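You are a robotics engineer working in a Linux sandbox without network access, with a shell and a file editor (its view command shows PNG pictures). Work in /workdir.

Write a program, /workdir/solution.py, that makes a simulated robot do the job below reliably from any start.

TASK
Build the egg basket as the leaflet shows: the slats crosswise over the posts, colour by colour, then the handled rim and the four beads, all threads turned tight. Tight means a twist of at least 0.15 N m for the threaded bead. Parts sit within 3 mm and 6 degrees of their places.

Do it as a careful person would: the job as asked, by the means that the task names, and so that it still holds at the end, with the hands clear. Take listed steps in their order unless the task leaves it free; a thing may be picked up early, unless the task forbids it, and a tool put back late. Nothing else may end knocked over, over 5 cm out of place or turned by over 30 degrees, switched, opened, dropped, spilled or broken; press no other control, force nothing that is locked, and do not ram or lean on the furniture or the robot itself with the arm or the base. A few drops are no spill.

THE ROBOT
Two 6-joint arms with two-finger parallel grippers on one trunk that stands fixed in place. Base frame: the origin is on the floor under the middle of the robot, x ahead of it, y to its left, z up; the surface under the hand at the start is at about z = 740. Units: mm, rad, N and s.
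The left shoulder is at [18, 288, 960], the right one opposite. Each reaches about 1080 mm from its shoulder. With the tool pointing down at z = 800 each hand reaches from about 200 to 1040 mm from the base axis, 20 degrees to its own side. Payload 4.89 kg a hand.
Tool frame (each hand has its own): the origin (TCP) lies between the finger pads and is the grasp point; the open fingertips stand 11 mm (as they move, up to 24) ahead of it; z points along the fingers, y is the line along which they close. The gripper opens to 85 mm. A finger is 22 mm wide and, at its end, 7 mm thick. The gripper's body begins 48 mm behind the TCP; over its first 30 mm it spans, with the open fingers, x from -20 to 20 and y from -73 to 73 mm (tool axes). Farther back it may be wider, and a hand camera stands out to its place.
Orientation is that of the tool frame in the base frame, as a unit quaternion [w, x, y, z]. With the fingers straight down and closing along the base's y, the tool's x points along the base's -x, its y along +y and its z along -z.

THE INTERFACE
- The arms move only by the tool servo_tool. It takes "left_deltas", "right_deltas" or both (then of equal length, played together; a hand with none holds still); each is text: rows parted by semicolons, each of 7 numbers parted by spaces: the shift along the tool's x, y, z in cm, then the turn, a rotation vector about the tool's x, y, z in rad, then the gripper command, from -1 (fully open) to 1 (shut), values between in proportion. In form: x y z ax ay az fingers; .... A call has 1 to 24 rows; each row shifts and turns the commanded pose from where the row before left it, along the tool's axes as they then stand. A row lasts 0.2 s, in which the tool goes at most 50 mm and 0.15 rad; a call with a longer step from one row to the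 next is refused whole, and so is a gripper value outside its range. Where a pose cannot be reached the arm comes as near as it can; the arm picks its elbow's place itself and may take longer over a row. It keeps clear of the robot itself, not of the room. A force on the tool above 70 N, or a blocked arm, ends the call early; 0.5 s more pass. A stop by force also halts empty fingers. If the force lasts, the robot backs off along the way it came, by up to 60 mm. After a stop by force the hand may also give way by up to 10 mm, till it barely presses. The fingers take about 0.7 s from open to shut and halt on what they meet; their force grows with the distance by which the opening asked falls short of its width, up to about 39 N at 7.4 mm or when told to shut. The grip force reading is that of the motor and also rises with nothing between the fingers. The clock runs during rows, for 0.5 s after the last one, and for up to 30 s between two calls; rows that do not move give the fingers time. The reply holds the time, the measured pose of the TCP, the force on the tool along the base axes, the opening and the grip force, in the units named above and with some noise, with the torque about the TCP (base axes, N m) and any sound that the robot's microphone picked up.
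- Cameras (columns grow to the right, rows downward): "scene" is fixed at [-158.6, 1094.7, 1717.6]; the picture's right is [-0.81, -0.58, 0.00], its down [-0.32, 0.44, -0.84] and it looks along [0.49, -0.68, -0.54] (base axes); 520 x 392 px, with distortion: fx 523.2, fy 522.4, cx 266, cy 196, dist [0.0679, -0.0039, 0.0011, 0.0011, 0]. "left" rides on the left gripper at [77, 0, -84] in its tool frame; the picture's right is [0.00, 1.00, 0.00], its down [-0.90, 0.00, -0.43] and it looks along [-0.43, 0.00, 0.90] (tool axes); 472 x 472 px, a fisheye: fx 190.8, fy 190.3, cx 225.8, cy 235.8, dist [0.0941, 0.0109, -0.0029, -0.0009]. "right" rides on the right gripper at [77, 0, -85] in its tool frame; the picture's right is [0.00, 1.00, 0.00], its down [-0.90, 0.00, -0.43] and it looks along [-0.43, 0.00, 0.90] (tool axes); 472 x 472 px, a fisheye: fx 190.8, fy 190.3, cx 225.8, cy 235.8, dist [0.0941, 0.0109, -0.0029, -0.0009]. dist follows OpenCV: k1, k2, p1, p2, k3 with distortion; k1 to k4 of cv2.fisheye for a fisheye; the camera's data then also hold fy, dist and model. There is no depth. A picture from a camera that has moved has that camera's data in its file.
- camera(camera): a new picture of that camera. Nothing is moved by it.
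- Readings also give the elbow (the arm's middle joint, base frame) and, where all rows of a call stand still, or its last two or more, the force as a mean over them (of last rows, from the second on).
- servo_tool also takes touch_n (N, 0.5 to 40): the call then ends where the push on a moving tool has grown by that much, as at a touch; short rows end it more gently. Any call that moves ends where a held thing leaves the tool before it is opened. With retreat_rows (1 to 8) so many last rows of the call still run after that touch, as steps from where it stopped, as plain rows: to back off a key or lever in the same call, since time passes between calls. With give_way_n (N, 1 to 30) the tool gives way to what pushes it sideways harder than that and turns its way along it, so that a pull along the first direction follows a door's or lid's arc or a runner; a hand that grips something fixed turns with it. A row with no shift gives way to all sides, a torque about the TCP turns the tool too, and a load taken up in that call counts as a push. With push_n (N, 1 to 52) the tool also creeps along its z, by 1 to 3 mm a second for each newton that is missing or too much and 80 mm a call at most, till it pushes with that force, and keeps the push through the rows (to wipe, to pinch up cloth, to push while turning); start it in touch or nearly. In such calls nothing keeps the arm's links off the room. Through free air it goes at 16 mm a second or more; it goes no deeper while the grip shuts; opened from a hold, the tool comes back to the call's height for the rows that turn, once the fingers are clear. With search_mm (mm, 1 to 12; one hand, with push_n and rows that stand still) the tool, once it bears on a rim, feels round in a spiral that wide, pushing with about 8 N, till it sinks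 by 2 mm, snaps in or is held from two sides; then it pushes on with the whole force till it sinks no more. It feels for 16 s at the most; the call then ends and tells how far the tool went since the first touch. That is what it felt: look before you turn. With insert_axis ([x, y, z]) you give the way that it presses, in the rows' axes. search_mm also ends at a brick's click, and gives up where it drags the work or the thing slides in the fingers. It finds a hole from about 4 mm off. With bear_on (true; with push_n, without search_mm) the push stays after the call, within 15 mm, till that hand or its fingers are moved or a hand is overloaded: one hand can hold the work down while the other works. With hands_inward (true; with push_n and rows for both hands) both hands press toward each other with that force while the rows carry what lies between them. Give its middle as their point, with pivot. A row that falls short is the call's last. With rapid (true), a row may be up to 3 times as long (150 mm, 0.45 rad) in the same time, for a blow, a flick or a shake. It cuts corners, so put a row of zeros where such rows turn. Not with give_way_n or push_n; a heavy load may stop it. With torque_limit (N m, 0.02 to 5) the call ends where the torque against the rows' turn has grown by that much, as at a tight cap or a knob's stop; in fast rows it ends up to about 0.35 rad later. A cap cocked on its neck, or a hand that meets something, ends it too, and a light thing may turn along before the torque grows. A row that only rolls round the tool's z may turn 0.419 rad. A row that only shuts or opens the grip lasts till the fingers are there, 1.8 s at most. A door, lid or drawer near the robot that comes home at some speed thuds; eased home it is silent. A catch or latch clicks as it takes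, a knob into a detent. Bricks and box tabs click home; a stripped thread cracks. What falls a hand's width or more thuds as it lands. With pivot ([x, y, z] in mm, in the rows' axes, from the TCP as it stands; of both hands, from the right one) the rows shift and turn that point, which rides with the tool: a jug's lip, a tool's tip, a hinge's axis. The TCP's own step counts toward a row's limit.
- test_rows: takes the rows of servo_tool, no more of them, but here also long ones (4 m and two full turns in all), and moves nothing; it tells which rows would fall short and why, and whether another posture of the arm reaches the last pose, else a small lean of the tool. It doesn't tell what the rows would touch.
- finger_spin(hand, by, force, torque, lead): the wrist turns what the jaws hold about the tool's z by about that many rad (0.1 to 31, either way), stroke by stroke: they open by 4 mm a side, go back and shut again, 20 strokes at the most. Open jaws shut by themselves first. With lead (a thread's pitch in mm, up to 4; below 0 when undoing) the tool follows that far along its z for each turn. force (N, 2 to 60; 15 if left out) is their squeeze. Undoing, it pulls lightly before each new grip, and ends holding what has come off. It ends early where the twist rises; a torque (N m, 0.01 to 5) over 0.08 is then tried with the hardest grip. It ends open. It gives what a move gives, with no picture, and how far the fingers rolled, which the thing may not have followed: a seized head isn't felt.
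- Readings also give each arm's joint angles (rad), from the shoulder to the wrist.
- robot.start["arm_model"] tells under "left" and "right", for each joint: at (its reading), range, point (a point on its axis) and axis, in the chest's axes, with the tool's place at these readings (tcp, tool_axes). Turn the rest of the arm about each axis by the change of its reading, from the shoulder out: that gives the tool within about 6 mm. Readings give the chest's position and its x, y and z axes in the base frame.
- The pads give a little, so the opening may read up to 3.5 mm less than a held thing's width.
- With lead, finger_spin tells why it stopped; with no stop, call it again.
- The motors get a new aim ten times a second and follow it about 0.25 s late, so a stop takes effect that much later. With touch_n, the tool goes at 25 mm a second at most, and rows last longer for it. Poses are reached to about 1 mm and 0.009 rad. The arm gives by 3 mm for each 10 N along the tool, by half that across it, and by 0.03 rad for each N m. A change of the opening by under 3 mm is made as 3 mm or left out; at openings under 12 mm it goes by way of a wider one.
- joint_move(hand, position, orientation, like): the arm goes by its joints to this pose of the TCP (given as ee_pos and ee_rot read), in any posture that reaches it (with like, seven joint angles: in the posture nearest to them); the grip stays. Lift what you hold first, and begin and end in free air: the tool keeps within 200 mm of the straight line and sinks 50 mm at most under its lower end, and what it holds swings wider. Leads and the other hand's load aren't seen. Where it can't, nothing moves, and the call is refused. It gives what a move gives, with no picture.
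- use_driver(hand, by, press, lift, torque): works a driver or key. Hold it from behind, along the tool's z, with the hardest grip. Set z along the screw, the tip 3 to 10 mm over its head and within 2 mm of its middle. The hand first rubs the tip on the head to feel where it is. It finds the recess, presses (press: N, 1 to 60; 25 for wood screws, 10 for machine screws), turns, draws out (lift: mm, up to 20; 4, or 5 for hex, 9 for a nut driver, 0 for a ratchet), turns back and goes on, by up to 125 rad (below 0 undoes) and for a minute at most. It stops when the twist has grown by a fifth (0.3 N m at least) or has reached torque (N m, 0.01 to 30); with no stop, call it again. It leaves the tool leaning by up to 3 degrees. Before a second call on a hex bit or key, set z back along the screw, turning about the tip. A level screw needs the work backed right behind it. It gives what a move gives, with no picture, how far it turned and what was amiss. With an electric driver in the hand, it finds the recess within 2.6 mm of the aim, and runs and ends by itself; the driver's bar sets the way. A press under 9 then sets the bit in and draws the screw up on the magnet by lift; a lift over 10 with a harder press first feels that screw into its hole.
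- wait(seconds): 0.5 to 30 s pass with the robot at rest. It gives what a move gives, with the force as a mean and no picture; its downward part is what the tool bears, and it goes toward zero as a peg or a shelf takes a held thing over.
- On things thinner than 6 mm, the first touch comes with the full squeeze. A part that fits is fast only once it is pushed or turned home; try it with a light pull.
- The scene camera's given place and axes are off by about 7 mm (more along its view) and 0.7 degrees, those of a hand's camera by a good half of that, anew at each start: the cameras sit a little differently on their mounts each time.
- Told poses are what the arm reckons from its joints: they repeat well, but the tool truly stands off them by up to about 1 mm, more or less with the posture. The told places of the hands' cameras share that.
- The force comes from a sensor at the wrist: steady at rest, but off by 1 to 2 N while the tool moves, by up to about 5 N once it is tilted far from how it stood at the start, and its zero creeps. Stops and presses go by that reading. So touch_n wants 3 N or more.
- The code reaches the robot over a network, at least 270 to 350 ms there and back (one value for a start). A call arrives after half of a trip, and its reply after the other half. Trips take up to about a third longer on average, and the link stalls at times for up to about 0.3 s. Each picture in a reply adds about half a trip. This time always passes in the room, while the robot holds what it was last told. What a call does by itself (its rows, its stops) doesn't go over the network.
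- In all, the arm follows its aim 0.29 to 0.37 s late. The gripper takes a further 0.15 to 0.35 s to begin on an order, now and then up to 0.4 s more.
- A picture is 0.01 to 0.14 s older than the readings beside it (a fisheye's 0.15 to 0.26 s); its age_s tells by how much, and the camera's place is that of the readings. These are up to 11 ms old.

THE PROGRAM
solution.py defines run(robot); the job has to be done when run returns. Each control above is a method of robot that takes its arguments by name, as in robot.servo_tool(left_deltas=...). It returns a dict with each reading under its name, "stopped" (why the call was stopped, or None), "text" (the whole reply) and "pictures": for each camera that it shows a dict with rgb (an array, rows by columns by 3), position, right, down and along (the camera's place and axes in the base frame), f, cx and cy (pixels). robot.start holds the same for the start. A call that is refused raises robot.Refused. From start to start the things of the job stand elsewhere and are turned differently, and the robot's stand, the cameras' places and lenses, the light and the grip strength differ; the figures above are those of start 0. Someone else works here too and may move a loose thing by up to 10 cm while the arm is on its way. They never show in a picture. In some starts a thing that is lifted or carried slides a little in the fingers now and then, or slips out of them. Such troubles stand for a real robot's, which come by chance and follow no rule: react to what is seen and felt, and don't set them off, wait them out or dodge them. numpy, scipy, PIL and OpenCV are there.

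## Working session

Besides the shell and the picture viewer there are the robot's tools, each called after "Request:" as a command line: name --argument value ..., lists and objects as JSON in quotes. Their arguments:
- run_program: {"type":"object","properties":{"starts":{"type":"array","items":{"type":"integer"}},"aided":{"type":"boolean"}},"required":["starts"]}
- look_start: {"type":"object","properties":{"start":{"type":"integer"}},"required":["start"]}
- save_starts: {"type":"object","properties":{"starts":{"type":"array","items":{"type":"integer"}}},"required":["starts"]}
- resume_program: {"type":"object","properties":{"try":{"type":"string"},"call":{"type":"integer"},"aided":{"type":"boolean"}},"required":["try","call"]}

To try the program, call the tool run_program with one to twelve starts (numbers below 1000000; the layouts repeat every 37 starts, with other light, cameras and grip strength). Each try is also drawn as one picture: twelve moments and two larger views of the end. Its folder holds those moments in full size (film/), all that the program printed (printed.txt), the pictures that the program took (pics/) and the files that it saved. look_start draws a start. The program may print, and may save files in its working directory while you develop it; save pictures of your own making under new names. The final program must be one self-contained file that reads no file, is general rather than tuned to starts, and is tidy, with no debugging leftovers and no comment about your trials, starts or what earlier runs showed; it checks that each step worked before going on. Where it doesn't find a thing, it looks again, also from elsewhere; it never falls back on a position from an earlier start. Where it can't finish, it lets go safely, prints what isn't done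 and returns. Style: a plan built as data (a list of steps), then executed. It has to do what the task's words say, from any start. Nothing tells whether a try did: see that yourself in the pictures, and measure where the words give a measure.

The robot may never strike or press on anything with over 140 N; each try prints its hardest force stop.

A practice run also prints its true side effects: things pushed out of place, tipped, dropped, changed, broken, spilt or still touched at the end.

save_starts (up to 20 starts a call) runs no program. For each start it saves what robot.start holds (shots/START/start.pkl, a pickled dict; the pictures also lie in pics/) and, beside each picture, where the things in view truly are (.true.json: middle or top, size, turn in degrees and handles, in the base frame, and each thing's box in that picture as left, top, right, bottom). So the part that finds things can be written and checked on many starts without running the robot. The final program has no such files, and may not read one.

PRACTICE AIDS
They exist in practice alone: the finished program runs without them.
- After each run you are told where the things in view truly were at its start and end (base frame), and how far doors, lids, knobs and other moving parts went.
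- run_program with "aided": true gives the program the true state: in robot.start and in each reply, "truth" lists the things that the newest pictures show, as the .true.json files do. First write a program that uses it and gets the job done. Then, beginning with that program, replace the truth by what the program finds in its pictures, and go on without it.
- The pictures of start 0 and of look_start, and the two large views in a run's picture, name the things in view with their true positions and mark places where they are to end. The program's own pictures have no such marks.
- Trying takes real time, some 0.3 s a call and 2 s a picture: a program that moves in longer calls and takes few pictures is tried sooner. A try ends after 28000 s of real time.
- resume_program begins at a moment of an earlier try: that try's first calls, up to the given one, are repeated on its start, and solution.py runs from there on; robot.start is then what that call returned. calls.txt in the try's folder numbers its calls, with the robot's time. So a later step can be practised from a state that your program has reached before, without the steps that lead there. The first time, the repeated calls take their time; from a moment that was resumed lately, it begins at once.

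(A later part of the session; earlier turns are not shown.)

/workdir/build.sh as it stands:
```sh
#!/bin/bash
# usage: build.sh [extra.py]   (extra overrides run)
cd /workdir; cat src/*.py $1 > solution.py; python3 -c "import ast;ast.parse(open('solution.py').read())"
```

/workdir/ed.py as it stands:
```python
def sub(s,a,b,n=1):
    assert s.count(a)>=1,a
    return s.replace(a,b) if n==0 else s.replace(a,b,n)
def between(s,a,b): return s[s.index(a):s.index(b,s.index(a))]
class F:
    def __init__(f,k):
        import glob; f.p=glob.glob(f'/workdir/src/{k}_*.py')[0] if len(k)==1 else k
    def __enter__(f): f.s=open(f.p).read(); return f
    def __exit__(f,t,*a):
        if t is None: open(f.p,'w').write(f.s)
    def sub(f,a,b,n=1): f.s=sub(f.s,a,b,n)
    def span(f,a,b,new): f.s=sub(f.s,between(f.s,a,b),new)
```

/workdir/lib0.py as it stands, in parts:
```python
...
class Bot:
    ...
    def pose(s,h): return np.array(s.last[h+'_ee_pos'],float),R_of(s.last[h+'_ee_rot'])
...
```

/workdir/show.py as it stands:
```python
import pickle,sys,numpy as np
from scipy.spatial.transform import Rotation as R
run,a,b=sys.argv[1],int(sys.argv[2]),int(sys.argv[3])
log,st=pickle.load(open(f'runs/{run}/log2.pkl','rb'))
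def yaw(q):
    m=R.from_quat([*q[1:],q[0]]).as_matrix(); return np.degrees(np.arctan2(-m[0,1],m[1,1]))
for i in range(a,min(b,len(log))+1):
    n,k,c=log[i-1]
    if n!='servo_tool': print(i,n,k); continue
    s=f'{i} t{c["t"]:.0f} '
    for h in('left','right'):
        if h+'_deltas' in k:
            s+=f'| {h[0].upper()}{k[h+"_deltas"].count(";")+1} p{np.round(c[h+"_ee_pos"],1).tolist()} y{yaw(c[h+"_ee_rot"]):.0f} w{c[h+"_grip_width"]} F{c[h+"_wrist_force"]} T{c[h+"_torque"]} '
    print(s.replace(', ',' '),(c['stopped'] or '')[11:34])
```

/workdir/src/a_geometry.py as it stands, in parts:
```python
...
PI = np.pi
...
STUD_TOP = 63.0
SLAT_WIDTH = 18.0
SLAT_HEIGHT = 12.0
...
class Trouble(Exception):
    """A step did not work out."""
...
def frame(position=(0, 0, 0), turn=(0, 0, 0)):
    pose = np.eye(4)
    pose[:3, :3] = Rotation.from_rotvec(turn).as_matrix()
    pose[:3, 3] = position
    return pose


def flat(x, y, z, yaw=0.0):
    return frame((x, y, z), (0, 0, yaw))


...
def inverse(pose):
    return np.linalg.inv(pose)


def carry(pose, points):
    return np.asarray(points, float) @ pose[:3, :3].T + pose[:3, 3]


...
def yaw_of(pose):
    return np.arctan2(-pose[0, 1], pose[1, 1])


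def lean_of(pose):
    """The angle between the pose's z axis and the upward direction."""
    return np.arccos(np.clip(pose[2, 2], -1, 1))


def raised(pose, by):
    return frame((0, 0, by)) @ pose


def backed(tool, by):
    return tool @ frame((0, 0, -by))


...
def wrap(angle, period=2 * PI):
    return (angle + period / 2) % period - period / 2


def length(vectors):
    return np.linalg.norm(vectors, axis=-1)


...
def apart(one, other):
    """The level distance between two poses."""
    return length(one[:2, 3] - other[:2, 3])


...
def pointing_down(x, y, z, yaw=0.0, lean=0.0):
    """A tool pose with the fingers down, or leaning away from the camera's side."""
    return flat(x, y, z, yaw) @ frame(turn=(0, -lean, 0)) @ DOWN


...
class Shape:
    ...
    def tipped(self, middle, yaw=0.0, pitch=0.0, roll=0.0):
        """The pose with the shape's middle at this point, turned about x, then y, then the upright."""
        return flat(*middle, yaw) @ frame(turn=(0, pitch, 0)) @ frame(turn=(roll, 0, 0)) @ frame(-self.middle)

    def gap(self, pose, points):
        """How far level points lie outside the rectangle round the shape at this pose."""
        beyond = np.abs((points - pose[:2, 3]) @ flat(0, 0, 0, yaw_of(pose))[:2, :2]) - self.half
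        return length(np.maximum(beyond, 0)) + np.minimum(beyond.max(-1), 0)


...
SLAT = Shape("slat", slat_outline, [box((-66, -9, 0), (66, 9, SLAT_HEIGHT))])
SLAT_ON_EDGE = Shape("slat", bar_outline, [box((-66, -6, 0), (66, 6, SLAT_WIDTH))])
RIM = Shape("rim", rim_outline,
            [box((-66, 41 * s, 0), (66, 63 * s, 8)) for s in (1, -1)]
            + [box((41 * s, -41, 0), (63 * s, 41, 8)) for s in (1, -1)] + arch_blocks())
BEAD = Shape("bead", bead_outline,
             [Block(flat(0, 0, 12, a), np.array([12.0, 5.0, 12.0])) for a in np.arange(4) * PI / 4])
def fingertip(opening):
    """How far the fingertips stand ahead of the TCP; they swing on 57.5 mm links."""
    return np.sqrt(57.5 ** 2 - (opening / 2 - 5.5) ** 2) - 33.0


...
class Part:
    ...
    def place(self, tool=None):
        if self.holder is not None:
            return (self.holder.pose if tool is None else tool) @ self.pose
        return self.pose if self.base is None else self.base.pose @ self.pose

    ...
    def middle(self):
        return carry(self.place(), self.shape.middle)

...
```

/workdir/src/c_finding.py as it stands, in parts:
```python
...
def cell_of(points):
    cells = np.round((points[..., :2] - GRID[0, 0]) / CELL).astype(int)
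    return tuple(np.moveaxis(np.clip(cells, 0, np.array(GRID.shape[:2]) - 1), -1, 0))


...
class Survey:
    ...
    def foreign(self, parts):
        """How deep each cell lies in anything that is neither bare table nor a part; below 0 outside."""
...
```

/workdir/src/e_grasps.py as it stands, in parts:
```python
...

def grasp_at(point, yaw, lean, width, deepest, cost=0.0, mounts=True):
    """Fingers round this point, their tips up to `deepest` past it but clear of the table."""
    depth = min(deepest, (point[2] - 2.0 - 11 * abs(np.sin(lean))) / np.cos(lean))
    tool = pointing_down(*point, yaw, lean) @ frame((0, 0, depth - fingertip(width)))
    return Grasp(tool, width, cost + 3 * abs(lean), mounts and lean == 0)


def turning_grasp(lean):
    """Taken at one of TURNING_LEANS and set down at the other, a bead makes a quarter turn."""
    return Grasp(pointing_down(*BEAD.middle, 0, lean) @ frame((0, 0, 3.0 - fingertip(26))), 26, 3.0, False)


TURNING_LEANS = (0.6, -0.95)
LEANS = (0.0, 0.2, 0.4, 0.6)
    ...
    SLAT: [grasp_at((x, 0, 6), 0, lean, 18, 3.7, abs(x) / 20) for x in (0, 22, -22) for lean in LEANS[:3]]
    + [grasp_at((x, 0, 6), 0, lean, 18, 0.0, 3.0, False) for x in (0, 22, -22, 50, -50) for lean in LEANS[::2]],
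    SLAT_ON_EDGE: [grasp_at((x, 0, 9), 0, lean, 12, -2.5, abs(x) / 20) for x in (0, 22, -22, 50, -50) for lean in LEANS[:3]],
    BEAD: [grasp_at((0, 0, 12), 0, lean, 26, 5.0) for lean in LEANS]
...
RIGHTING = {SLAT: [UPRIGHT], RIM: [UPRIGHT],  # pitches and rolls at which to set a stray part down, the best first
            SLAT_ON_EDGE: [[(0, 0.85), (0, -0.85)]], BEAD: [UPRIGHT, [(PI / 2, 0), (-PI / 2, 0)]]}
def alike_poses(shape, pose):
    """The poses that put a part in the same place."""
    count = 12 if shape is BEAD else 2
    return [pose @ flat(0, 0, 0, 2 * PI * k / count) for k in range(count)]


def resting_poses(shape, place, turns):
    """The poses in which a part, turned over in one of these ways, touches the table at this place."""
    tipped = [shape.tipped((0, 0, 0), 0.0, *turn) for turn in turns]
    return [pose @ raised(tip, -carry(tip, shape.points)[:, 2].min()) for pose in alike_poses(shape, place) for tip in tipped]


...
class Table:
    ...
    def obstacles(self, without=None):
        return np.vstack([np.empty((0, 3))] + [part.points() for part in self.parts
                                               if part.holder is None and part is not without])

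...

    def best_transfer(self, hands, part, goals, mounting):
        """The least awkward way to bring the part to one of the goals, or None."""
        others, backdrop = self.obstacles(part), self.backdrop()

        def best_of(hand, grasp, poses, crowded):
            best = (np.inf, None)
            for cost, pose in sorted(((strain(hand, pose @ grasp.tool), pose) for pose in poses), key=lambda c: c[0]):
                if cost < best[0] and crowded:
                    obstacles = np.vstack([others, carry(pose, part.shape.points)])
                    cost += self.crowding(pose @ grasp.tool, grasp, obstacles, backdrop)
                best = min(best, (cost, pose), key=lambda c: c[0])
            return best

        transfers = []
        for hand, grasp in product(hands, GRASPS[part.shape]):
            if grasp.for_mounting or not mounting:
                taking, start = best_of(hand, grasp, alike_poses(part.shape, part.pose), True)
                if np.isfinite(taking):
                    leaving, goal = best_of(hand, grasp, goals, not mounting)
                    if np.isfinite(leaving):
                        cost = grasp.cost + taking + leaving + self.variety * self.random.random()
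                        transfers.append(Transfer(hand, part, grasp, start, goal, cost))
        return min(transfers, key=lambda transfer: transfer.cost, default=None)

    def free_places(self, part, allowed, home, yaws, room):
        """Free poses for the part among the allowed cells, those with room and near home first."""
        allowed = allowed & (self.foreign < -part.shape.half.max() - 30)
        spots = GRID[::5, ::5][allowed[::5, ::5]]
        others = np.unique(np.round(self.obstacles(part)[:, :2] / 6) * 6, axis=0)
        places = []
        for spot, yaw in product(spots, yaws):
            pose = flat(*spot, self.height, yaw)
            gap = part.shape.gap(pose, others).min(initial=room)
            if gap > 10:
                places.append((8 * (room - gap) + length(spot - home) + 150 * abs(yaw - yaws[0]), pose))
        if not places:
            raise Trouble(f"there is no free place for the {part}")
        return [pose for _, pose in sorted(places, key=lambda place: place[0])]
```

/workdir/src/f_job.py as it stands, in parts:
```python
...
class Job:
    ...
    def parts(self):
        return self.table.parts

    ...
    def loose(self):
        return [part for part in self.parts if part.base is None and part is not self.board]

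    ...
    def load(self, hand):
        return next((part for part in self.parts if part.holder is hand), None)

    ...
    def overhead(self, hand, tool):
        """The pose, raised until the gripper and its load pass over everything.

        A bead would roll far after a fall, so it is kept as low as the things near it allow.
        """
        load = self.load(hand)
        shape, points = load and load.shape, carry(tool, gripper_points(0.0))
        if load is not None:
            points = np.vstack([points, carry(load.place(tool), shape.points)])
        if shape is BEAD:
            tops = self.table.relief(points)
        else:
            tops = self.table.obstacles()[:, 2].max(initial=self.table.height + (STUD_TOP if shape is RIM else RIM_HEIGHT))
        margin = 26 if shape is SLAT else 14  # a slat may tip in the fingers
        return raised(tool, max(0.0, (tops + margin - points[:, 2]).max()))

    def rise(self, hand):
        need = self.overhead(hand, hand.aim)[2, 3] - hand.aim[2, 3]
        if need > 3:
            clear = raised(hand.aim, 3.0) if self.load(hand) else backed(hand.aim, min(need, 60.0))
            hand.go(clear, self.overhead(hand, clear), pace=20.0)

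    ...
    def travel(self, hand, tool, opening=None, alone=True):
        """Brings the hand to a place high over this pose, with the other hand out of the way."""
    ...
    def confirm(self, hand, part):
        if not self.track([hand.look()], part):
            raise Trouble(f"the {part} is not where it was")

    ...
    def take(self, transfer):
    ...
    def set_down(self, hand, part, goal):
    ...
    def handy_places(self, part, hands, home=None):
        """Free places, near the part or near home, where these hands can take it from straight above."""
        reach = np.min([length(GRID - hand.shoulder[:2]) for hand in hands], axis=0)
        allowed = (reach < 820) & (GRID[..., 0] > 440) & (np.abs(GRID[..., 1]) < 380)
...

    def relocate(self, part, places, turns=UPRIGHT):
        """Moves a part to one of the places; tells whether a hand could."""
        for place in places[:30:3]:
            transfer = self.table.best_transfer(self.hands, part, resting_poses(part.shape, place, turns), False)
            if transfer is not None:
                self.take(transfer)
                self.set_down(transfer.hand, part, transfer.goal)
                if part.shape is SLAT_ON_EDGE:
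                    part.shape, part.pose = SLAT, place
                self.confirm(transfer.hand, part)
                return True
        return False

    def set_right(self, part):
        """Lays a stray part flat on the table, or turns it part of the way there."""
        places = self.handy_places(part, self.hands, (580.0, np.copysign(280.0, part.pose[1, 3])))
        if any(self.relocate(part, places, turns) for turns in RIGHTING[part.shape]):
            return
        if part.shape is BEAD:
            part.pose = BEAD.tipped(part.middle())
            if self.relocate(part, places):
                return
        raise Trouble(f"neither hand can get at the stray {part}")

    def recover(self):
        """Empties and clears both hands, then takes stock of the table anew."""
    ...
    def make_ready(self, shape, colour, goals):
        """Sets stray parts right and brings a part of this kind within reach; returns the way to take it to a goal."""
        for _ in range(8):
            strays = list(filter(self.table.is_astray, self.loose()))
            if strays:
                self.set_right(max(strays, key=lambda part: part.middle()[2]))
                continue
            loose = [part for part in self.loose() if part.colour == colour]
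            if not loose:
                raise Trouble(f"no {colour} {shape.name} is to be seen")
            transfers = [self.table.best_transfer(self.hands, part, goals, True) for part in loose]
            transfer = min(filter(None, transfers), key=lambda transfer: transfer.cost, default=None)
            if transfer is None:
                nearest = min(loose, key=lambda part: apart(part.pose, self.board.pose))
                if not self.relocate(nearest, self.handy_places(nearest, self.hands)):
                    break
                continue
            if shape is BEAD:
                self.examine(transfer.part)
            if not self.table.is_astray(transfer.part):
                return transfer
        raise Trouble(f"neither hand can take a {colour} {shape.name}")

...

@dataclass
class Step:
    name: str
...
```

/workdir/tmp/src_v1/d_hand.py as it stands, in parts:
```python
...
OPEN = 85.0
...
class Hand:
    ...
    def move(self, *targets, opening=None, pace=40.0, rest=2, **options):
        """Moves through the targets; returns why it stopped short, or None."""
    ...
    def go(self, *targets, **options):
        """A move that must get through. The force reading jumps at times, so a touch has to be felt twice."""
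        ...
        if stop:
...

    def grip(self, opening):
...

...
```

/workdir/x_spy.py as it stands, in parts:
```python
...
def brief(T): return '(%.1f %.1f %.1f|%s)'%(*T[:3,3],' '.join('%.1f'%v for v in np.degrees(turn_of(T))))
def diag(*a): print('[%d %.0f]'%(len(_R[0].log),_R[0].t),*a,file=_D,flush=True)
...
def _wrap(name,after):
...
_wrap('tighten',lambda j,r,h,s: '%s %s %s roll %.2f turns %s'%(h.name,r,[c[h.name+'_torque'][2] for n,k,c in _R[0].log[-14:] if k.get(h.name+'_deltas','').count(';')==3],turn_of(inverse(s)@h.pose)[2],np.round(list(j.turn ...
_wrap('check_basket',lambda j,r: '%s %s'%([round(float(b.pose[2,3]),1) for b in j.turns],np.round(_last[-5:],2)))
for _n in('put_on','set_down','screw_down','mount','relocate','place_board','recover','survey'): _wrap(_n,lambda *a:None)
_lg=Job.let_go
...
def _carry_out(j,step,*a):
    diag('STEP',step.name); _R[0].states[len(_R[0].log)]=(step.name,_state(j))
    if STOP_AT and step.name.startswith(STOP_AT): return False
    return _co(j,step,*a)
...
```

```bash
cd /workdir; python3 - <<'E'
from ed import *
with F('/workdir/x_spy.py') as f:
    f.sub("for _n in('put_on'","""_wrap('find_stray',lambda j,r,s,sh,c: '%s %s ag %s'%(c,(j.parts[-1].shape is SLAT_ON_EDGE,brief(j.parts[-1].pose)) if j.parts[-1].colour==c else None,np.round(_last[-7:],2)))
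_wrap('examine',lambda j,r,b: '%s lean %.0f ag %s'%(b.middle().round(),np.degrees(lean_of(b.pose)),np.round([_last[-1]],2)))
for _n in('set_right','make_ready','put_on'""")
    f.sub("[round(float(b.pose[2,3]),1) for b in j.turns]","[round(float(b.pose[2,3]),1) for b in j.tight]")
    f.sub("    diag('STEP',step.name);","    diag('STEP',step.name); j.step=step.name;")
E
cat > e2.py <<'E'
STOP_AT='tighten'
FAULTS=eval(open('/workdir/faults.txt').read())
_po=Job.put_on
def _put_on(j,h,p,seat):
    if not hasattr(j,'faults'):
        key=[n for n in FAULTS if length(np.array(pickle.load(open(f'/workdir/shots/{n}/start.pkl','rb'))['left_ee_pos'])-j.robot.start['left_ee_pos'])<2]
        j.faults=list(FAULTS[key[0]]) if key else []
    f=next((f for f in j.faults if f[0] in j.step),None)
    if f is None: return _po(j,h,p,seat)
    j.faults.remove(f); _,where,(x,y,z),(yaw,pitch,roll)=f; T=j.table.height
    if where=='seat':
        out=np.sign(seat[:2,3]) if p.shape is BEAD else np.sign(np.round(seat[:2,3]))
        if p.shape is BEAD: base=j.board.pose@frame((*(out*(x,y)),STUD_TOP+z-seat[2,3]))@seat
        elif p.shape is RIM: base=j.board.pose@frame((x,y*h.side,STUD_TOP+z-seat[2,3]))@seat
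        else: base=j.board.pose@frame((*(out*y),STUD_TOP+z-seat[2,3]))@seat@flat(x,0,0)
    elif where=='part':
        o=min([q for q in j.loose() if q is not p and q.shape is not RIM],key=lambda q:length(q.pose[:2,3]-(680,150*h.side)))
        base=flat(*o.pose[:2,3],T+z,wrap(yaw_of(o.pose)+yaw-yaw_of(p.place()),PI)+yaw_of(p.place()))@flat(x,y,0); yaw=0
    else: base=raised(j.handy_places(p,[h],(650+x,250*h.side+y))[0],z)
    goal=base@p.shape.tipped(p.shape.middle,yaw,pitch,roll); tool=goal@inverse(p.pose)
    j.travel(h,tool); h.go(tool,pace=15); diag('FAULT',f,brief(goal)); h.grip(h.opening+22); h.go(backed(h.aim,35),pace=10); h.grip(0)
    raise Trouble('injected')
Job.put_on=_put_on
E
cat > faults.txt <<'E'
{0:[('first green','part',(40,0,50),(1.2,0,0)),('second green','seat',(0,3,26),(0,0,0)),('second yellow','free',(0,0,40),(0,0,.9)),('rim','seat',(4,3,10),(0,0,0)),('near left','free',(0,0,60),(0,1.0,0)),('far right','seat',(.5,0,6),(0,0,0))],
 1:[('first green','seat',(0,10,26),(0,0,0)),('first yellow','seat',(6,0,8),(0,0,0)),('second pink','seat',(0,-52,26),(.5,0,0)),('rim','part',(52,0,70),(0,0,0)),('near left','seat',(3,3,6),(0,0,0)),('far left','seat',(0,15,12),(0,0,0))],
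 6:[('second green','seat',(0,-8,26),(0,0,0)),('first pink','seat',(0,2,6),(.04,0,0)),('far right','free',(0,0,100),(0,-.8,0)),('near right','free',(0,0,40),(0,0,.8)),('near right','seat',(1.5,0,6),(0,0,0))],
 9:[('first yellow','part',(10,0,100),(.3,0,0)),('second pink','seat',(0,12,26),(0,0,0)),('near left','part',(6,0,60),(0,0,0)),('far right','free',(0,0,120),(0,.9,0)),('far left','seat',(0,35,12),(0,0,0))]}
E
./build.sh "x_spy.py e2.py"
```

```text
(no output)
```

Request:
run_program --starts '[0,1,6,9]' --aided true

```text
start 0: the program ran to its end; ended at 1514 s after 640 calls; force stops 0; side effects: none; picture: runs/015_start0/film.png
truly, at the start (base frame, mm): basket floor board middle [625.0, -1.0, 771.0], turned 25.0 degrees; basket slat middle [624.0, 125.0, 746.0], turned -175.0 degrees; basket slat middle [603.0, -286.0, 746.0], turned 74.0 degrees; basket slat middle [597.0, -130.0, 746.0], turned -9.0 degrees; basket slat middle [694.0, 292.0, 746.0], turned -24.0 degrees; basket slat middle [670.0, 189.0, 746.0], turned -15.0 degrees; basket slat middle [713.0, -194.0, 746.0], turned 6.0 degrees; handled basket rim middle [864.0, 213.0, 789.0], turned -89.0 degrees; threaded bead middle [807.0, -12.0, 752.0], turned 145.0 degrees; threaded bead middle [882.0, -43.0, 752.0], turned -159.0 degrees; threaded bead middle [871.0, -180.0, 752.0], turned -101.0 degrees; threaded bead middle [765.0, -97.0, 752.0], turned 109.0 degrees
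truly, at the end (base frame, mm): basket floor board middle [585.0, -5.0, 771.0], turned 1.0 degrees; basket slat middle [584.0, 47.0, 755.0], turned -179.0 degrees; basket slat middle [586.0, -57.0, 755.0], turned 1.0 degrees; basket slat middle [636.0, -4.0, 767.0], turned 91.0 degrees; basket slat middle [532.0, -6.0, 767.0], turned -89.0 degrees; basket slat middle [584.0, 47.0, 779.0], turned 1.0 degrees; basket slat middle [585.0, -57.0, 779.0], turned 1.0 degrees; handled basket rim middle [585.0, -5.0, 834.0], turned 1.0 degrees; threaded bead middle [532.0, 45.0, 811.0], turned 32.0 degrees; threaded bead middle [534.0, -59.0, 811.0], turned -147.0 degrees; threaded bead middle [636.0, 48.0, 811.0], turned -3.0 degrees; threaded bead middle [638.0, -56.0, 811.0], turned -170.0 degrees; pincushion middle [713.0, 640.0, 758.0], turned 90.0 degrees
lay the first green slat: injected
lay the second green slat: injected
lay the second yellow slat: injected
put on the handled rim: injected
start the near left bead: injected
start the far right bead: injected
Not done: tighten the near left and far right beads; tighten the far left and near right beads; check the finished basket

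start 1: the program ran to its end; ended at 698 s after 290 calls; force stops 0; side effects: none; picture: runs/015_start1/film.png
truly, at the start (base frame, mm): basket floor board middle [692.0, -56.0, 771.0], turned -102.0 degrees; basket slat middle [596.0, 55.0, 746.0], turned 178.0 degrees; basket slat middle [642.0, -382.0, 746.0], turned -166.0 degrees; basket slat middle [711.0, -179.0, 746.0], turned 8.0 degrees; basket slat middle [562.0, 175.0, 746.0], turned 57.0 degrees; basket slat middle [776.0, 65.0, 746.0], turned 5.0 degrees; basket slat middle [686.0, -276.0, 746.0], turned 31.0 degrees; handled basket rim middle [870.0, 205.0, 789.0], turned -91.0 degrees; threaded bead middle [821.0, -112.0, 752.0], turned -132.0 degrees; threaded bead middle [840.0, -196.0, 752.0], turned 120.0 degrees; threaded bead middle [804.0, -366.0, 752.0], turned -38.0 degrees; threaded bead middle [872.0, -266.0, 752.0], turned 14.0 degrees
truly, at the end (base frame, mm): basket floor board middle [539.0, -58.0, 771.0], turned -178.0 degrees; basket slat middle [596.0, 55.0, 746.0], turned 178.0 degrees; basket slat middle [542.0, 29.0, 746.0], turned -178.0 degrees; basket slat middle [711.0, -179.0, 746.0], turned 8.0 degrees; basket slat middle [562.0, 175.0, 746.0], turned 57.0 degrees; basket slat middle [776.0, 65.0, 746.0], turned 5.0 degrees; basket slat middle [686.0, -276.0, 746.0], turned 31.0 degrees; handled basket rim middle [870.0, 205.0, 789.0], turned -91.0 degrees; threaded bead middle [821.0, -112.0, 752.0], turned -132.0 degrees; threaded bead middle [840.0, -196.0, 752.0], turned 120.0 degrees; threaded bead middle [804.0, -366.0, 752.0], turned -38.0 degrees; threaded bead middle [872.0, -266.0, 752.0], turned 14.0 degrees; pincushion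 middle [713.0, 590.0, 758.0], turned 90.0 degrees
lay the first green slat: injected
lay the first green slat: neither hand can take a green slat
lay the first green slat: neither hand can take a green slat
lay the first green slat: neither hand can take a green slat
lay the first green slat: neither hand can take a green slat
lay the first green slat: neither hand can take a green slat
lay the first green slat: neither hand can take a green slat
lay the first green slat: neither hand can take a green slat
lay the first green slat: neither hand can take a green slat
lay the first green slat: the green slat is not where it was
lay the first green slat: neither hand can take a green slat
lay the first green slat: neither hand can take a green slat
Not done: lay the first green slat; lay the second green slat; lay the first yellow slat; lay the second yellow slat; lay the first pink slat; lay the second pink slat; put on the handled rim; start the near left bead; start the far right bead; start the far left bead; start the near right bead; tighten the near left and far right beads; tighten the far left and near right beads; check the finished basket

start 6: the program ran to its end; ended at 1435 s after 619 calls; force stops 0; side effects: none; picture: runs/015_start6/film.png
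truly, at the start (base frame, mm): basket floor board middle [611.0, 10.0, 771.0], turned -88.0 degrees; basket slat middle [711.0, 111.0, 746.0], turned -3.0 degrees; basket slat middle [687.0, -348.0, 746.0], turned -173.0 degrees; basket slat middle [573.0, -116.0, 746.0], turned -156.0 degrees; basket slat middle [655.0, 258.0, 746.0], turned 10.0 degrees; basket slat middle [534.0, 166.0, 746.0], turned -20.0 degrees; basket slat middle [618.0, -220.0, 746.0], turned 18.0 degrees; handled basket rim middle [813.0, 245.0, 789.0], turned -94.0 degrees; threaded bead middle [754.0, -98.0, 752.0], turned -78.0 degrees; threaded bead middle [819.0, -166.0, 752.0], turned -86.0 degrees; threaded bead middle [821.0, -297.0, 752.0], turned 159.0 degrees; threaded bead middle [865.0, -59.0, 752.0], turned 6.0 degrees; basket leaflet middle [992.0, -60.0, 873.0], turned -90.0 degrees
truly, at the end (base frame, mm): basket floor board middle [529.0, 7.0, 771.0], turned -1.0 degrees; basket slat middle [528.0, -44.0, 755.0], turned -1.0 degrees; basket slat middle [530.0, 60.0, 755.0], turned 179.0 degrees; basket slat middle [581.0, 6.0, 767.0], turned -91.0 degrees; basket slat middle [477.0, 8.0, 767.0], turned -91.0 degrees; basket slat middle [530.0, 60.0, 779.0], turned -1.0 degrees; basket slat middle [528.0, -44.0, 779.0], turned -1.0 degrees; handled basket rim middle [529.0, 7.0, 834.0], turned 179.0 degrees; threaded bead middle [582.0, 59.0, 811.0], turned 142.0 degrees; threaded bead middle [580.0, -45.0, 811.0], turned 127.0 degrees; threaded bead middle [478.0, 60.0, 811.0], turned 101.0 degrees; threaded bead middle [476.0, -44.0, 811.0], turned -25.0 degrees; pincushion middle [663.0, 640.0, 758.0], turned 90.0 degrees
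lay the second green slat: injected
lay the first pink slat: injected
start the far right bead: injected
start the far left bead: the blue bead has slid in the fingers
start the near right bead: injected
start the near right bead: injected
start the near right bead: the blue bead is not where it was
Not done: tighten the near left and far right beads; tighten the far left and near right beads; check the finished basket

start 9: the program ran to its end; ended at 1414 s after 598 calls; force stops 0; side effects: none; picture: runs/015_start9/film.png
truly, at the start (base frame, mm): basket floor board middle [652.0, 30.0, 771.0], turned 114.0 degrees; basket slat middle [649.0, 156.0, 746.0], turned -2.0 degrees; basket slat middle [695.0, -323.0, 746.0], turned 42.0 degrees; basket slat middle [714.0, -96.0, 746.0], turned 177.0 degrees; basket slat middle [690.0, 327.0, 746.0], turned 25.0 degrees; basket slat middle [647.0, 227.0, 746.0], turned 18.0 degrees; basket slat middle [504.0, -171.0, 746.0], turned 59.0 degrees; handled basket rim middle [810.0, 204.0, 789.0], turned -89.0 degrees; threaded bead middle [798.0, 0.0, 752.0], turned -109.0 degrees; threaded bead middle [623.0, -166.0, 752.0], turned 173.0 degrees; threaded bead middle [819.0, -308.0, 752.0], turned 66.0 degrees; threaded bead middle [750.0, -181.0, 752.0], turned -152.0 degrees
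truly, at the end (base frame, mm): basket floor board middle [555.0, 15.0, 771.0], turned 179.0 degrees; basket slat middle [557.0, 67.0, 755.0], turned -1.0 degrees; basket slat middle [555.0, -37.0, 755.0], turned -1.0 degrees; basket slat middle [607.0, 13.0, 767.0], turned -91.0 degrees; basket slat middle [504.0, 15.0, 767.0], turned -91.0 degrees; basket slat middle [556.0, 67.0, 779.0], turned -1.0 degrees; basket slat middle [554.0, -37.0, 779.0], turned -1.0 degrees; handled basket rim middle [556.0, 15.0, 834.0], turned -1.0 degrees; threaded bead middle [504.0, 68.0, 811.0], turned -137.0 degrees; threaded bead middle [502.0, -36.0, 811.0], turned -133.0 degrees; threaded bead middle [608.0, 66.0, 811.0], turned 98.0 degrees; threaded bead middle [606.0, -38.0, 811.0], turned 153.0 degrees; pincushion middle [663.0, 640.0, 758.0], turned 90.0 degrees
lay the first yellow slat: injected
lay the first pink slat: the pink slat is not where it was
lay the second pink slat: injected
start the near left bead: injected
start the far right bead: injected
start the far left bead: injected
Not done: tighten the near left and far right beads; tighten the far left and near right beads; check the finished basket
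```

```bash
cd /workdir; for s in 0 6 9; do echo == $s; grep -E "FAULT|TROUBLE|find_stray|examine|let_go.*bead|TEXT" runs/015_start$s/diag.txt | grep -v injected | sed -E 's/ \[-?[0-9. -]+\]$//' | cut -c1-150; done
```

```text
== 0
[62 160] FAULT ('first green', 'part', (40, 0, 50), (1.2, 0, 0)) (692.8 221.0 789.9|0.0 0.0 53.7)
[93 236]   find_stray green (False, '(692.7 221.5 752.0|-0.7 -0.2 53.7)') ag
[134 334] FAULT ('second green', 'seat', (0, 3, 26), (0, 0, 0)) (586.1 -56.5 828.9|0.0 0.0 -0.3)
[164 406]   find_stray green (False, '(585.6 -152.8 748.6|5.9 19.2 -168.2)') ag
[233 559] FAULT ('second yellow', 'free', (0, 0, 40), (0, 0, 0.9)) (645.7 -280.4 782.1|51.5 -4.0 -8.3)
[321 752] FAULT ('rim', 'seat', (4, 3, 10), (0, 0, 0)) (590.2 -0.8 812.9|0.0 0.0 0.9)
[351 834]   find_stray white (False, '(589.6 -1.1 802.7|-0.1 0.1 1.0)') ag
[386 912]   examine [808. -12. 752.] lean 0 ag
[397 944] FAULT ('near left', 'free', (0, 0, 60), (0, 1.0, 0)) (636.3 260.0 805.4|15.0 55.9 -27.4)
[422 1000]   examine [654. 378. 752.] lean 180 ag
[432 1030]   let_go blue bead off (-1.3 0.4 0.2|0.1 -0.0 0.0)
[444 1062]   let_go blue bead off (0.9 0.1 -0.1|-0.1 -0.0 -0.1)
[450 1076]   examine [585. 285. 752.] lean 0 ag
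[466 1111]   let_go blue bead off (-0.1 1.0 -0.2|0.3 -0.0 -22.8)
[474 1132]   examine [ 871. -180.  752.] lean 0 ag
[484 1157] FAULT ('far right', 'seat', (0.5, 0, 6), (0, 0, 0)) (638.9 -56.0 808.9|0.0 0.0 103.8)
[509 1214]   examine [765. -98. 752.] lean 0 ag
[525 1251]   let_go blue bead off (-0.0 -0.2 -0.3|-0.4 -0.0 -22.5)
[532 1267]   examine [ 616. -100.  752.] lean 90 ag
[543 1302]   let_go blue bead off (-0.5 0.5 -0.7|0.0 0.0 -0.0)
[555 1333]   let_go blue bead off (0.3 0.1 -1.0|0.2 0.1 -0.1)
[561 1349]   examine [ 588. -285.  752.] lean 0 ag
[593 1410]   let_go blue bead off (-0.9 0.9 -0.1|-0.2 0.4 -23.1)
[604 1442]   examine [882. -44. 752.] lean 0 ag
[631 1497]   let_go blue bead off (-0.4 1.2 -0.4|-0.1 -0.3 -22.6)
== 6
[82 202] FAULT ('second green', 'seat', (0, -8, 26), (0, 0, 0)) (523.4 -31.7 828.6|0.0 0.0 -1.8)
[111 270]   find_stray green (False, '(524.7 -18.7 748.9|0.3 0.3 179.8)') ag
[193 452] FAULT ('first pink', 'seat', (0, 2, 6), (0.04, 0, 0)) (526.7 64.1 808.6|0.0 0.0 0.7)
[224 528]   find_stray pink (False, '(526.0 64.4 791.0|-9.5 -11.4 -0.1)') ag
[298 688]   examine [ 821. -297.  752.] lean 0 ag
[315 727]   let_go blue bead off (-0.4 0.0 -0.5|0.3 0.2 -22.5)
[322 744]   examine [ 819. -167.  752.] lean 0 ag
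[332 768] FAULT ('far right', 'free', (0, 0, 100), (0, -0.8, 0)) (653.6 -255.0 843.2|-0.0 -45.8 -0.0)
[333 770]   TEXT ['heard: thud']
[361 836]   examine [ 648. -223.  752.] lean 90 ag
[372 871]   let_go blue bead off (-0.3 -0.1 -1.6|0.3 0.1 -0.0)
[378 886]   examine [ 587. -285.  752.] lean 0 ag
[398 926]   let_go blue bead off (-0.9 -0.5 -0.1|-0.1 -0.3 -22.9)
[405 942]   examine [755. -99. 752.] lean 0 ag
[417 973] TROUBLE in sight : the blue bead has slid in the fingers 0.92 (1.5 -0.8 31.8|-0.7 179.9 -0.4)
[420 980]   let_go blue bead off (0.3 -0.4 -0.3|0.0 0.1 0.1)
[442 1032]   examine [585. 149. 752.] lean 0 ag
[461 1072]   let_go blue bead off (-0.1 0.8 -0.7|0.2 -0.2 -22.8)
[469 1092]   examine [866. -59. 752.] lean 0 ag
[479 1116] FAULT ('near right', 'free', (0, 0, 40), (0, 0, 0.8)) (640.7 -247.5 783.2|44.8 12.0 28.4)
[504 1171]   examine [ 644. -258.  752.] lean 0 ag
[514 1195] FAULT ('near right', 'seat', (1.5, 0, 6), (0, 0, 0)) (474.6 -44.4 808.6|0.0 0.0 62.0)
[541 1257] TROUBLE in take : the blue bead is not where it was
[562 1305]   examine [348. -25. 752.] lean 90 ag
[572 1334]   let_go blue bead off (0.8 0.2 0.5|0.0 0.1 -0.1)
[584 1366]   let_go blue bead off (1.1 -0.4 -1.6|0.0 0.0 0.0)
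[590 1380]   examine [ 585. -285.  752.] lean 0 ag
[610 1420]   let_go blue bead off (-0.3 0.2 -0.2|-0.1 -0.2 -23.0)
== 9
[100 239] FAULT ('first yellow', 'part', (10, 0, 100), (0.3, 0, 0)) (654.0 231.9 839.4|0.0 0.0 35.1)
[130 307]   find_stray yellow (True, '(677.4 194.0 738.8|0.2 0.1 29.8)') ag
[140 341]   find_stray pink (False, '(503.3 -171.2 739.4|0.0 0.0 59.3)') ag
[193 466] TROUBLE in take : the pink slat is not where it was
[220 536]   find_stray pink (False, '(559.9 214.1 739.4|0.0 0.0 17.5)') ag
[248 602] FAULT ('second pink', 'seat', (0, 12, 26), (0, 0, 0)) (554.4 -50.8 828.4|0.0 0.0 -0.7)
[311 736]   examine [ 819. -309.  751.] lean 0 ag
[321 760] FAULT ('near left', 'part', (6, 0, 60), (0, 0, 0)) (628.9 -167.0 799.4|0.0 0.0 -0.2)
[346 815]   examine [798.  -1. 751.] lean 0 ag
[363 858]   let_go blue bead off (-0.7 -0.2 -0.1|0.2 -0.2 -23.3)
[371 878]   examine [ 751. -182.  751.] lean 0 ag
[381 902] FAULT ('far right', 'free', (0, 0, 120), (0, 0.9, 0)) (635.6 -300.0 863.9|0.0 51.6 -0.1)
[382 904]   TEXT ['heard: thud']
[406 956]   examine [ 641. -268.  751.] lean 90 ag
[416 982]   let_go blue bead off (0.5 -0.9 1.1|-0.1 -0.3 -0.0)
[428 1014]   let_go blue bead off (0.3 -0.3 -0.6|0.2 0.1 0.0)
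[434 1028]   examine [ 585. -287.  751.] lean 0 ag
[466 1086]   let_go blue bead off (1.2 -0.7 -0.4|0.1 -0.1 -22.7)
[473 1102]   examine [ 624. -168.  751.] lean 0 ag
[484 1134] FAULT ('far left', 'seat', (0, 35, 12), (0, 0, 0)) (608.6 100.0 814.4|0.0 0.0 -75.3)
[508 1187]   examine [ 646. -210.  751.] lean 180 ag
[518 1216]   let_go blue bead off (-0.5 0.7 -0.4|0.1 -0.1 0.0)
[530 1246]   let_go blue bead off (0.8 0.8 -0.7|-0.1 -0.1 0.2)
[536 1262]   examine [ 588. -285.  751.] lean 0 ag
[552 1302]   let_go blue bead off (-0.8 -0.0 -0.3|0.1 -0.2 -22.8)
[566 1340]   let_go blue bead off (0.3 -0.6 -0.0|-0.0 0.2 -0.4)
[572 1354]   examine [614. 148. 751.] lean 0 ag
[589 1398]   let_go blue bead off (-0.3 0.1 -0.1|0.1 0.2 -23.2)
```

```bash
cd /workdir; grep -E "FAULT|TROUBLE|find_stray|find_parts|take" runs/015_start1/diag.txt | cut -c1-200 | head -12
```

```text
[40 93]   find_parts wo(691 -55) gr(642 -381) gr(595 55) ye(562 176) ye(710 -179) pi(686 -276) pi(776 66) wh(870 205) bl(820 -112) bl(803 -365) bl(839 -196) bl(870 -266) ag 0.81 0.94 0.78 0.92 0.93 0.
[47 121]   take right wood board w7.6 f[-0.2 -0.2 -1.6] in (-0.8 73.1 42.7|166.2 -69.0 0.3)
[59 151]   take right green slat w18.0 f[ 0.1  0.1 -0.1] in (0.0 -0.3 26.5|-0.1 179.9 0.6)
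[61 157] FAULT ('first green', 'seat', (0, 10, 26), (0, 0, 0)) (536.5 4.5 828.6|0.0 0.0 1.7)
[64 162] TROUBLE in mount : injected
[82 194]   find_parts wo(538 -58) gr(596 56) gr(542 30) ye(563 176) ye(710 -179) pi(685 -276) pi(775 66) wh(869 205) bl(802 -365) bl(870 -266) bl(838 -196) bl(819 -111) ag 0.87 0.88 0.86 0.99 0.97 0.9
[82 194] TROUBLE in make_ready : neither hand can take a green slat
[110 278]   find_stray green (False, '(542.5 29.9 739.6|-0.0 -0.0 -178.5)') ag [0.67 1.   0.56 0.78 0.52 0.83 1.  ]
[110 278]   find_parts wo(538 -58) gr(595 56) ye(562 176) ye(711 -179) pi(776 66) pi(686 -276) wh(870 205) bl(821 -111) bl(804 -365) bl(839 -196) bl(871 -266) gr(543 30) ag 0.83 0.88 1.00 1.00 0.98 0.
[110 278] TROUBLE in make_ready : neither hand can take a green slat
[127 313]   find_parts wo(538 -58) gr(595 56) gr(542 30) ye(563 176) ye(710 -179) pi(776 66) pi(686 -276) wh(869 205) bl(820 -111) bl(803 -365) bl(871 -266) bl(839 -196) ag 0.82 0.87 0.85 0.94 0.99 0.
[127 313] TROUBLE in make_ready : neither hand can take a green slat
```

```bash
cd /workdir; python3 - <<'E'
from ed import *
with F('e') as f:
    f.span('@dataclass\nclass Grasp','def grasp_at','''MOUNT, MOVE, DRAG = "mount", "move", "drag"


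@dataclass
class Grasp:
    tool: np.ndarray    # in the part's frame
    width: float
    cost: float
    uses: tuple = (MOVE,)

    @property
    def opening(self):
        return 0.0 if DRAG in self.uses else self.width + 18.0


''')
    f.sub('cost + 3 * abs(lean), mounts and lean == 0)','cost + 3 * abs(lean), (MOVE, MOUNT) if mounts and lean == 0 else (MOVE,))')
    f.sub('26, 3.0, False)\n\n\nTURNING','''26, 3.0)


def drags(height):
    """The shut fingertips, just over a slat's top."""
    return [Grasp(pointing_down(x, 0, height + 3 + fingertip(0.0), yaw), 0.0, abs(x) / 10, (DRAG,))
            for x in (0, 25, -25) for yaw in (0, PI / 2)]


TURNING''')
    f.sub('for x in (0, 22, -22, 50, -50) for lean in LEANS[::2]],','for x in (0, 22, -22, 50, -50) for lean in LEANS[::2]]\n    + drags(SLAT_HEIGHT),')
    f.sub(' for x in (0, 22, -22, 50, -50) for lean in LEANS[:3]],','\n                   for x in (0, 22, -22, 50, -50) for lean in LEANS[:3]] + drags(SLAT_WIDTH),')
    f.sub('goals, mounting):','goals, use):')
    f.sub('if grasp.for_mounting or not mounting:','if use in grasp.uses:')
    f.sub('goals, not mounting)','goals, use != MOUNT)')
    f.sub('    def free_places','''    def way_out(self, part, distance=45.0):
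        """The level shift along which the part gains most room."""
        others = self.obstacles(part)
        others = others[others[:, 2] > part.pose[2, 3] + 2, :2]

        def room(shift):
            poses = [frame(share * shift) @ part.pose for share in (0.2, 0.4, 0.7, 1.0)]
            return sum(min(part.shape.gap(pose, others).min(), -self.foreign[cell_of(pose[:2, 3])] - 20) for pose in poses)

        return max((carry(flat(0, 0, 0, yaw_of(part.pose) + k * PI / 6), (distance, 0, 0)) for k in range(12)), key=room)

    def free_places''')
with F('f') as f:
    f.sub('resting_poses(part.shape, place, turns), False)','resting_poses(part.shape, place, turns), MOVE)')
    f.sub('part, goals, True) for','part, goals, MOUNT) for')
    f.sub('    def set_right(self, part):','''    def drag_out(self, part):
        """Slides a slat that the fingers cannot get round into the open; tells whether a hand could."""
        transfer = self.table.best_transfer(self.hands, part, alike_poses(part.shape, part.pose), DRAG)
        if transfer is None:
            return False
        hand, tool, shift = transfer.hand, transfer.start @ transfer.grasp.tool, frame(self.table.way_out(part))
        self.travel(hand, tool, 0.0)
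        hand.go(raised(tool, 5), touch_n=5)
        hand.move(raised(tool, -8), touch_n=4, pace=2.0)
        hand.move(shift @ hand.aim, push_n=6, pace=4.0)
        self.rise(hand)
        hand.grip(OPEN)
        part.pose = shift @ part.pose
        self.confirm(hand, part)
        return True

    def set_right(self, part):''')
    f.sub('for turns in RIGHTING[part.shape]):','for turns in RIGHTING[part.shape]) or self.drag_out(part):')
    f.span('                nearest = min(loose','            if shape is BEAD:\n                self.examine','''                loose.sort(key=lambda part: apart(part.pose, self.board.pose))
                if not (any(self.relocate(part, self.handy_places(part, self.hands)) for part in loose)
                        or any(map(self.drag_out, loose))):
                    break
                continue
''')
E
cat > e3.py <<'E'
RESUME=('015_start1',54)
def EXPERIMENT(j):
    # lay a slat hard against the board, then one on edge against it, and let the plan go on
    for colour,y,roll in(('green',77,0),('green',-78,.9)):
        p=min([p for p in j.loose() if p.colour==colour and apart(p.pose,j.board.pose)>90],key=lambda p:-p.pose[1,3]*y)
        goal=j.board.pose@flat(0,y,0)
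        t=j.table.best_transfer(j.hands,p,alike_poses(SLAT,frame((0,np.sign(y)*25,0))@goal),MOVE); j.take(t)
        g=t.goal
        if roll: g=frame((0,-8,0))@g@SLAT.tipped((0,0,16),0,0,1.0)
        h=t.hand; j.set_down(h,p,g)
        tool=pointing_down(goal[0,3],goal[1,3]+np.sign(y)*65,j.table.height+3+fingertip(0)); j.travel(h,tool,0.); h.go(tool,touch_n=5)
        h.go(frame((0,-np.sign(y)*(65-8-(9 if not roll else 4)),0))@tool,pace=5); h.go(frame((0,np.sign(y)*10,0))@h.aim); j.rise(h); p.pose=goal
    j.recover(); return True
STOP_AT='lay the first yellow'
E
grep STEP runs/015_start1/diag.txt | head -8; ./build.sh "x_spy.py e3.py"
```

```text
[0 0] STEP look over the table
[14 25] STEP feel the table's height
[19 50] STEP check the left camera
[29 69] STEP check the right camera
[40 93] STEP find the parts
[40 93] STEP set the floor board in place
[52 134] STEP lay the first green slat
```

```bash
cd /workdir; sed -i 's/,54)/,52)/' e3.py; ./build.sh "x_spy.py e3.py"; sed -n 50,54p runs/015_start1/calls.txt | cut -c1-100
```

```text
50 132.1 s servo_tool
51 134.4 s servo_tool
52 134.8 s camera
53 138.2 s servo_tool
54 138.4 s camera
```

Request:
resume_program --try "015_start1" --call 52 --aided true

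```text
start 1: the program ran to its end; ended at 406 s after 112 calls; force stops 0; side effects: none; picture: runs/016_start1/film.png
truly, at the start (base frame, mm): basket floor board middle [692.0, -56.0, 771.0], turned -102.0 degrees; basket slat middle [596.0, 55.0, 746.0], turned 178.0 degrees; basket slat middle [642.0, -382.0, 746.0], turned -166.0 degrees; basket slat middle [711.0, -179.0, 746.0], turned 8.0 degrees; basket slat middle [562.0, 175.0, 746.0], turned 57.0 degrees; basket slat middle [776.0, 65.0, 746.0], turned 5.0 degrees; basket slat middle [686.0, -276.0, 746.0], turned 31.0 degrees; handled basket rim middle [870.0, 205.0, 789.0], turned -91.0 degrees; threaded bead middle [821.0, -112.0, 752.0], turned -132.0 degrees; threaded bead middle [840.0, -196.0, 752.0], turned 120.0 degrees; threaded bead middle [804.0, -366.0, 752.0], turned -38.0 degrees; threaded bead middle [872.0, -266.0, 752.0], turned 14.0 degrees
truly, at the end (base frame, mm): basket floor board middle [540.0, -53.0, 771.0], turned -179.0 degrees; basket slat middle [540.0, 0.0, 755.0], turned -178.0 degrees; basket slat middle [542.0, -105.0, 755.0], turned -178.0 degrees; basket slat middle [711.0, -179.0, 746.0], turned 8.0 degrees; basket slat middle [562.0, 175.0, 746.0], turned 57.0 degrees; basket slat middle [776.0, 65.0, 746.0], turned 5.0 degrees; basket slat middle [686.0, -276.0, 746.0], turned 31.0 degrees; handled basket rim middle [870.0, 205.0, 789.0], turned -91.0 degrees; threaded bead middle [821.0, -112.0, 752.0], turned -132.0 degrees; threaded bead middle [840.0, -196.0, 752.0], turned 120.0 degrees; threaded bead middle [804.0, -366.0, 752.0], turned -38.0 degrees; threaded bead middle [872.0, -266.0, 752.0], turned 14.0 degrees;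 pincushion middle [713.0, 590.0, 758.0], turned 90.0 degrees
```

```bash
cd /workdir; grep -v "  track" runs/016_start1/diag.txt | cut -c1-150; python3 show.py 016_start1 38 60 | cut -c1-150
```

```text
[9 157]   take left green slat w18.0 f[-0.6  0.4 -0.5] in (22.1 -0.3 26.4|-0.4 179.9 0.4)
[12 166]   stop row 4 (left hand): TOUCH
[12 166]   let_go green slat off (-0.2 1.2 -0.2|0.1 0.1 0.0) [-0.4  0.6  1.5]
[27 204]   take right green slat w18.0 f[ 0.3  0.3 -0.2] in (0.1 0.2 26.2|0.5 -179.8 0.2)
[30 215]   stop row 2 (right hand): TOUCH
[30 215]   let_go green slat off (0.5 0.9 -0.6|-0.0 -0.1 0.0) [0.6 1.7 1.7]
[55 268]   find_parts wo(538 -52) gr(536 23) gr(540 -127) ye(563 176) ye(710 -179) pi(685 -276) pi(775 66) wh(869 205) bl(803 -365) bl(870 -266) bl(83
[55 268] STEP lay the first green slat
[59 291]   stop row 7 (left hand): TOUCH
[70 314]   take left green slat w18.0 f[-0.4  0.2  0. ] in (0.1 -1.1 25.9|-0.1 179.9 0.4)
[73 319]   sight (0.2 0.9 26.1|0.4 -179.8 0.6) 0.96
[75 322]   sight (0.3 0.9 25.9|0.4 -179.8 0.4) 0.98
[77 329]   stop row 17 (left hand): TOUCH
[77 329]   let_go green slat off (0.0 0.2 0.2|0.1 0.2 0.2) [0.2 0.4 0.2]
[81 334]   check_seated 0.84
[81 334] STEP lay the second green slat
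[85 351]   stop row 7 (right hand): TOUCH
[96 375]   take right green slat w18.0 f[0.3 0.4 0.3] in (0.5 0.3 26.5|0.5 -179.7 0.2)
[99 380]   sight (0.3 0.7 26.3|0.3 -179.4 0.2) 0.98
[101 383]   sight (0.5 0.7 26.2|0.2 -179.4 0.0) 0.98
[103 389]   stop row 17 (right hand): TOUCH
[103 389]   let_go green slat off (0.7 -0.8 0.5|-0.3 0.0 0.0) [0.3 0.2 0.8]
[107 395]   check_seated 0.87
[107 395] STEP lay the first yellow slat
38 t238 | L1 p[520.0 479.8 990.0] y-0 w10.0 F[0.5 -0.1 -0.4] T[0.02 0.05 0.0]  
39 t239 | R1 p[540.8 -157.9 876.0] y-0 w10.0 F[0.4 0.2 -0.3] T[-0.02 0.04 -0.01]  
40 t241 | L3 p[520.0 479.8 990.0] y-0 w10.0 F[0.6 -0.2 -0.3] T[0.02 0.08 0.01]  
41 t243 | R6 p[540.5 -157.9 949.1] y-0 w10.0 F[0.4 0.2 -0.3] T[-0.02 0.05 -0.01]  
42 t246 | R11 p[520.4 -479.8 988.8] y-0 w10.0 F[0.7 0.2 0.2] T[-0.03 0.1 0.0]  
43 t248 | L8 p[529.6 309.4 999.5] y23 w85.2 F[-0.2 0.4 -0.4] T[-0.04 -0.03 0.0]  
44 camera {'camera': 'left'}
45 t251 | L8 p[690.3 389.0 1059.6] y23 w85.2 F[-0.1 0.2 -0.6] T[-0.03 -0.04 0.03]  
46 camera {'camera': 'left'}
47 t255 | L11 p[649.6 110.1 1058.3] y23 w85.2 F[0.7 -0.4 -0.2] T[0.05 0.1 0.09]  
48 camera {'camera': 'left'}
49 t259 | L12 p[520.1 480.9 990.0] y-0 w85.2 F[0.2 0.0 -0.1] T[0.0 0.02 0.02]  
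50 t261 | R8 p[530.0 -309.6 998.9] y-23 w84.8 F[0.3 -0.2 0.1] T[0.02 0.02 -0.02]  
51 camera {'camera': 'right'}
52 t264 | R8 p[690.1 -389.4 1059.5] y-23 w84.8 F[-1.1 0.0 -0.1] T[0.0 -0.17 0.02]  
53 camera {'camera': 'right'}
54 t268 | R11 p[649.6 -109.1 1058.7] y-23 w84.8 F[-0.8 -0.8 -0.1] T[0.11 -0.14 0.07]  
55 camera {'camera': 'right'}
56 t280 | R12 p[521.0 -479.8 989.4] y0 w84.8 F[0.6 0.5 0.3] T[-0.07 0.09 0.01]  
57 t283 | L15 p[535.0 23.5 876.2] y1 w0.0 F[0.6 -0.5 0.0] T[0.09 0.07 0.01]  
58 t288 | L5 p[533.8 24.1 783.2] y1 w0.0 F[0.2 0.2 0.3] T[-0.04 0.04 0.03]  
59 t291 | L9 p[535.3 23.3 775.7] y1 w0.0 F[-0.2 -0.2 1.0] T[0.04 -0.03 0.02]  row 7 (left hand): the 
60 t294 | L14 p[535.0 68.5 775.6] y1 w0.0 F[-1.4 -1.3 6.5] T[0.02 0.05 0.03]  
```

```bash
cd /workdir; cat > faults.txt <<'E'
{1:[('first yellow','seat',(6,0,8),(0,0,0)),('second pink','seat',(0,-52,26),(.5,0,0)),('rim','part',(52,0,70),(0,0,0)),('near left','seat',(3,3,6),(0,0,0)),('far left','seat',(0,15,12),(0,0,0))],
 2:[('second green','seat',(0,1.5,26),(0,0,0)),('second yellow','seat',(0,-15,26),(0,0,0)),('first pink','seat',(0,-8,26),(0,0,0)),('rim','seat',(0,75,26),(0,0,0))],
 3:[('first green','seat',(0,0,26),(0,.2,0)),('second pink','seat',(0,-10,26),(0,0,0)),('far right','seat',(.3,0,6),(0,0,0)),('near right','seat',(0,0,1),(0,0,0))],
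 4:[('first yellow','seat',(0,-30,50),(.8,0,0)),('second pink','seat',(2,0,6),(0,0,0)),('rim','seat',(0,30,26),(0,0,0)),('far left','seat',(-1.5,-1.5,6),(0,0,0))],
 5:[('second yellow','seat',(0,40,60),(1.2,0,0)),('first pink','seat',(0,2.5,6),(0,0,0)),('rim','seat',(1.5,1,26),(0,0,0)),('near left','seat',(0,6,12),(0,0,0))],
 7:[('first pink','seat',(40,0,26),(0,0,0)),('rim','seat',(0,110,26),(0,0,0)),('far right','seat',(0,-8,12),(0,0,0))]}
E
sed -i "s/^STOP_AT='tighten'/STOP_AT=None/" e2.py; ./build.sh "x_spy.py e2.py"
```

```text
(no output)
```

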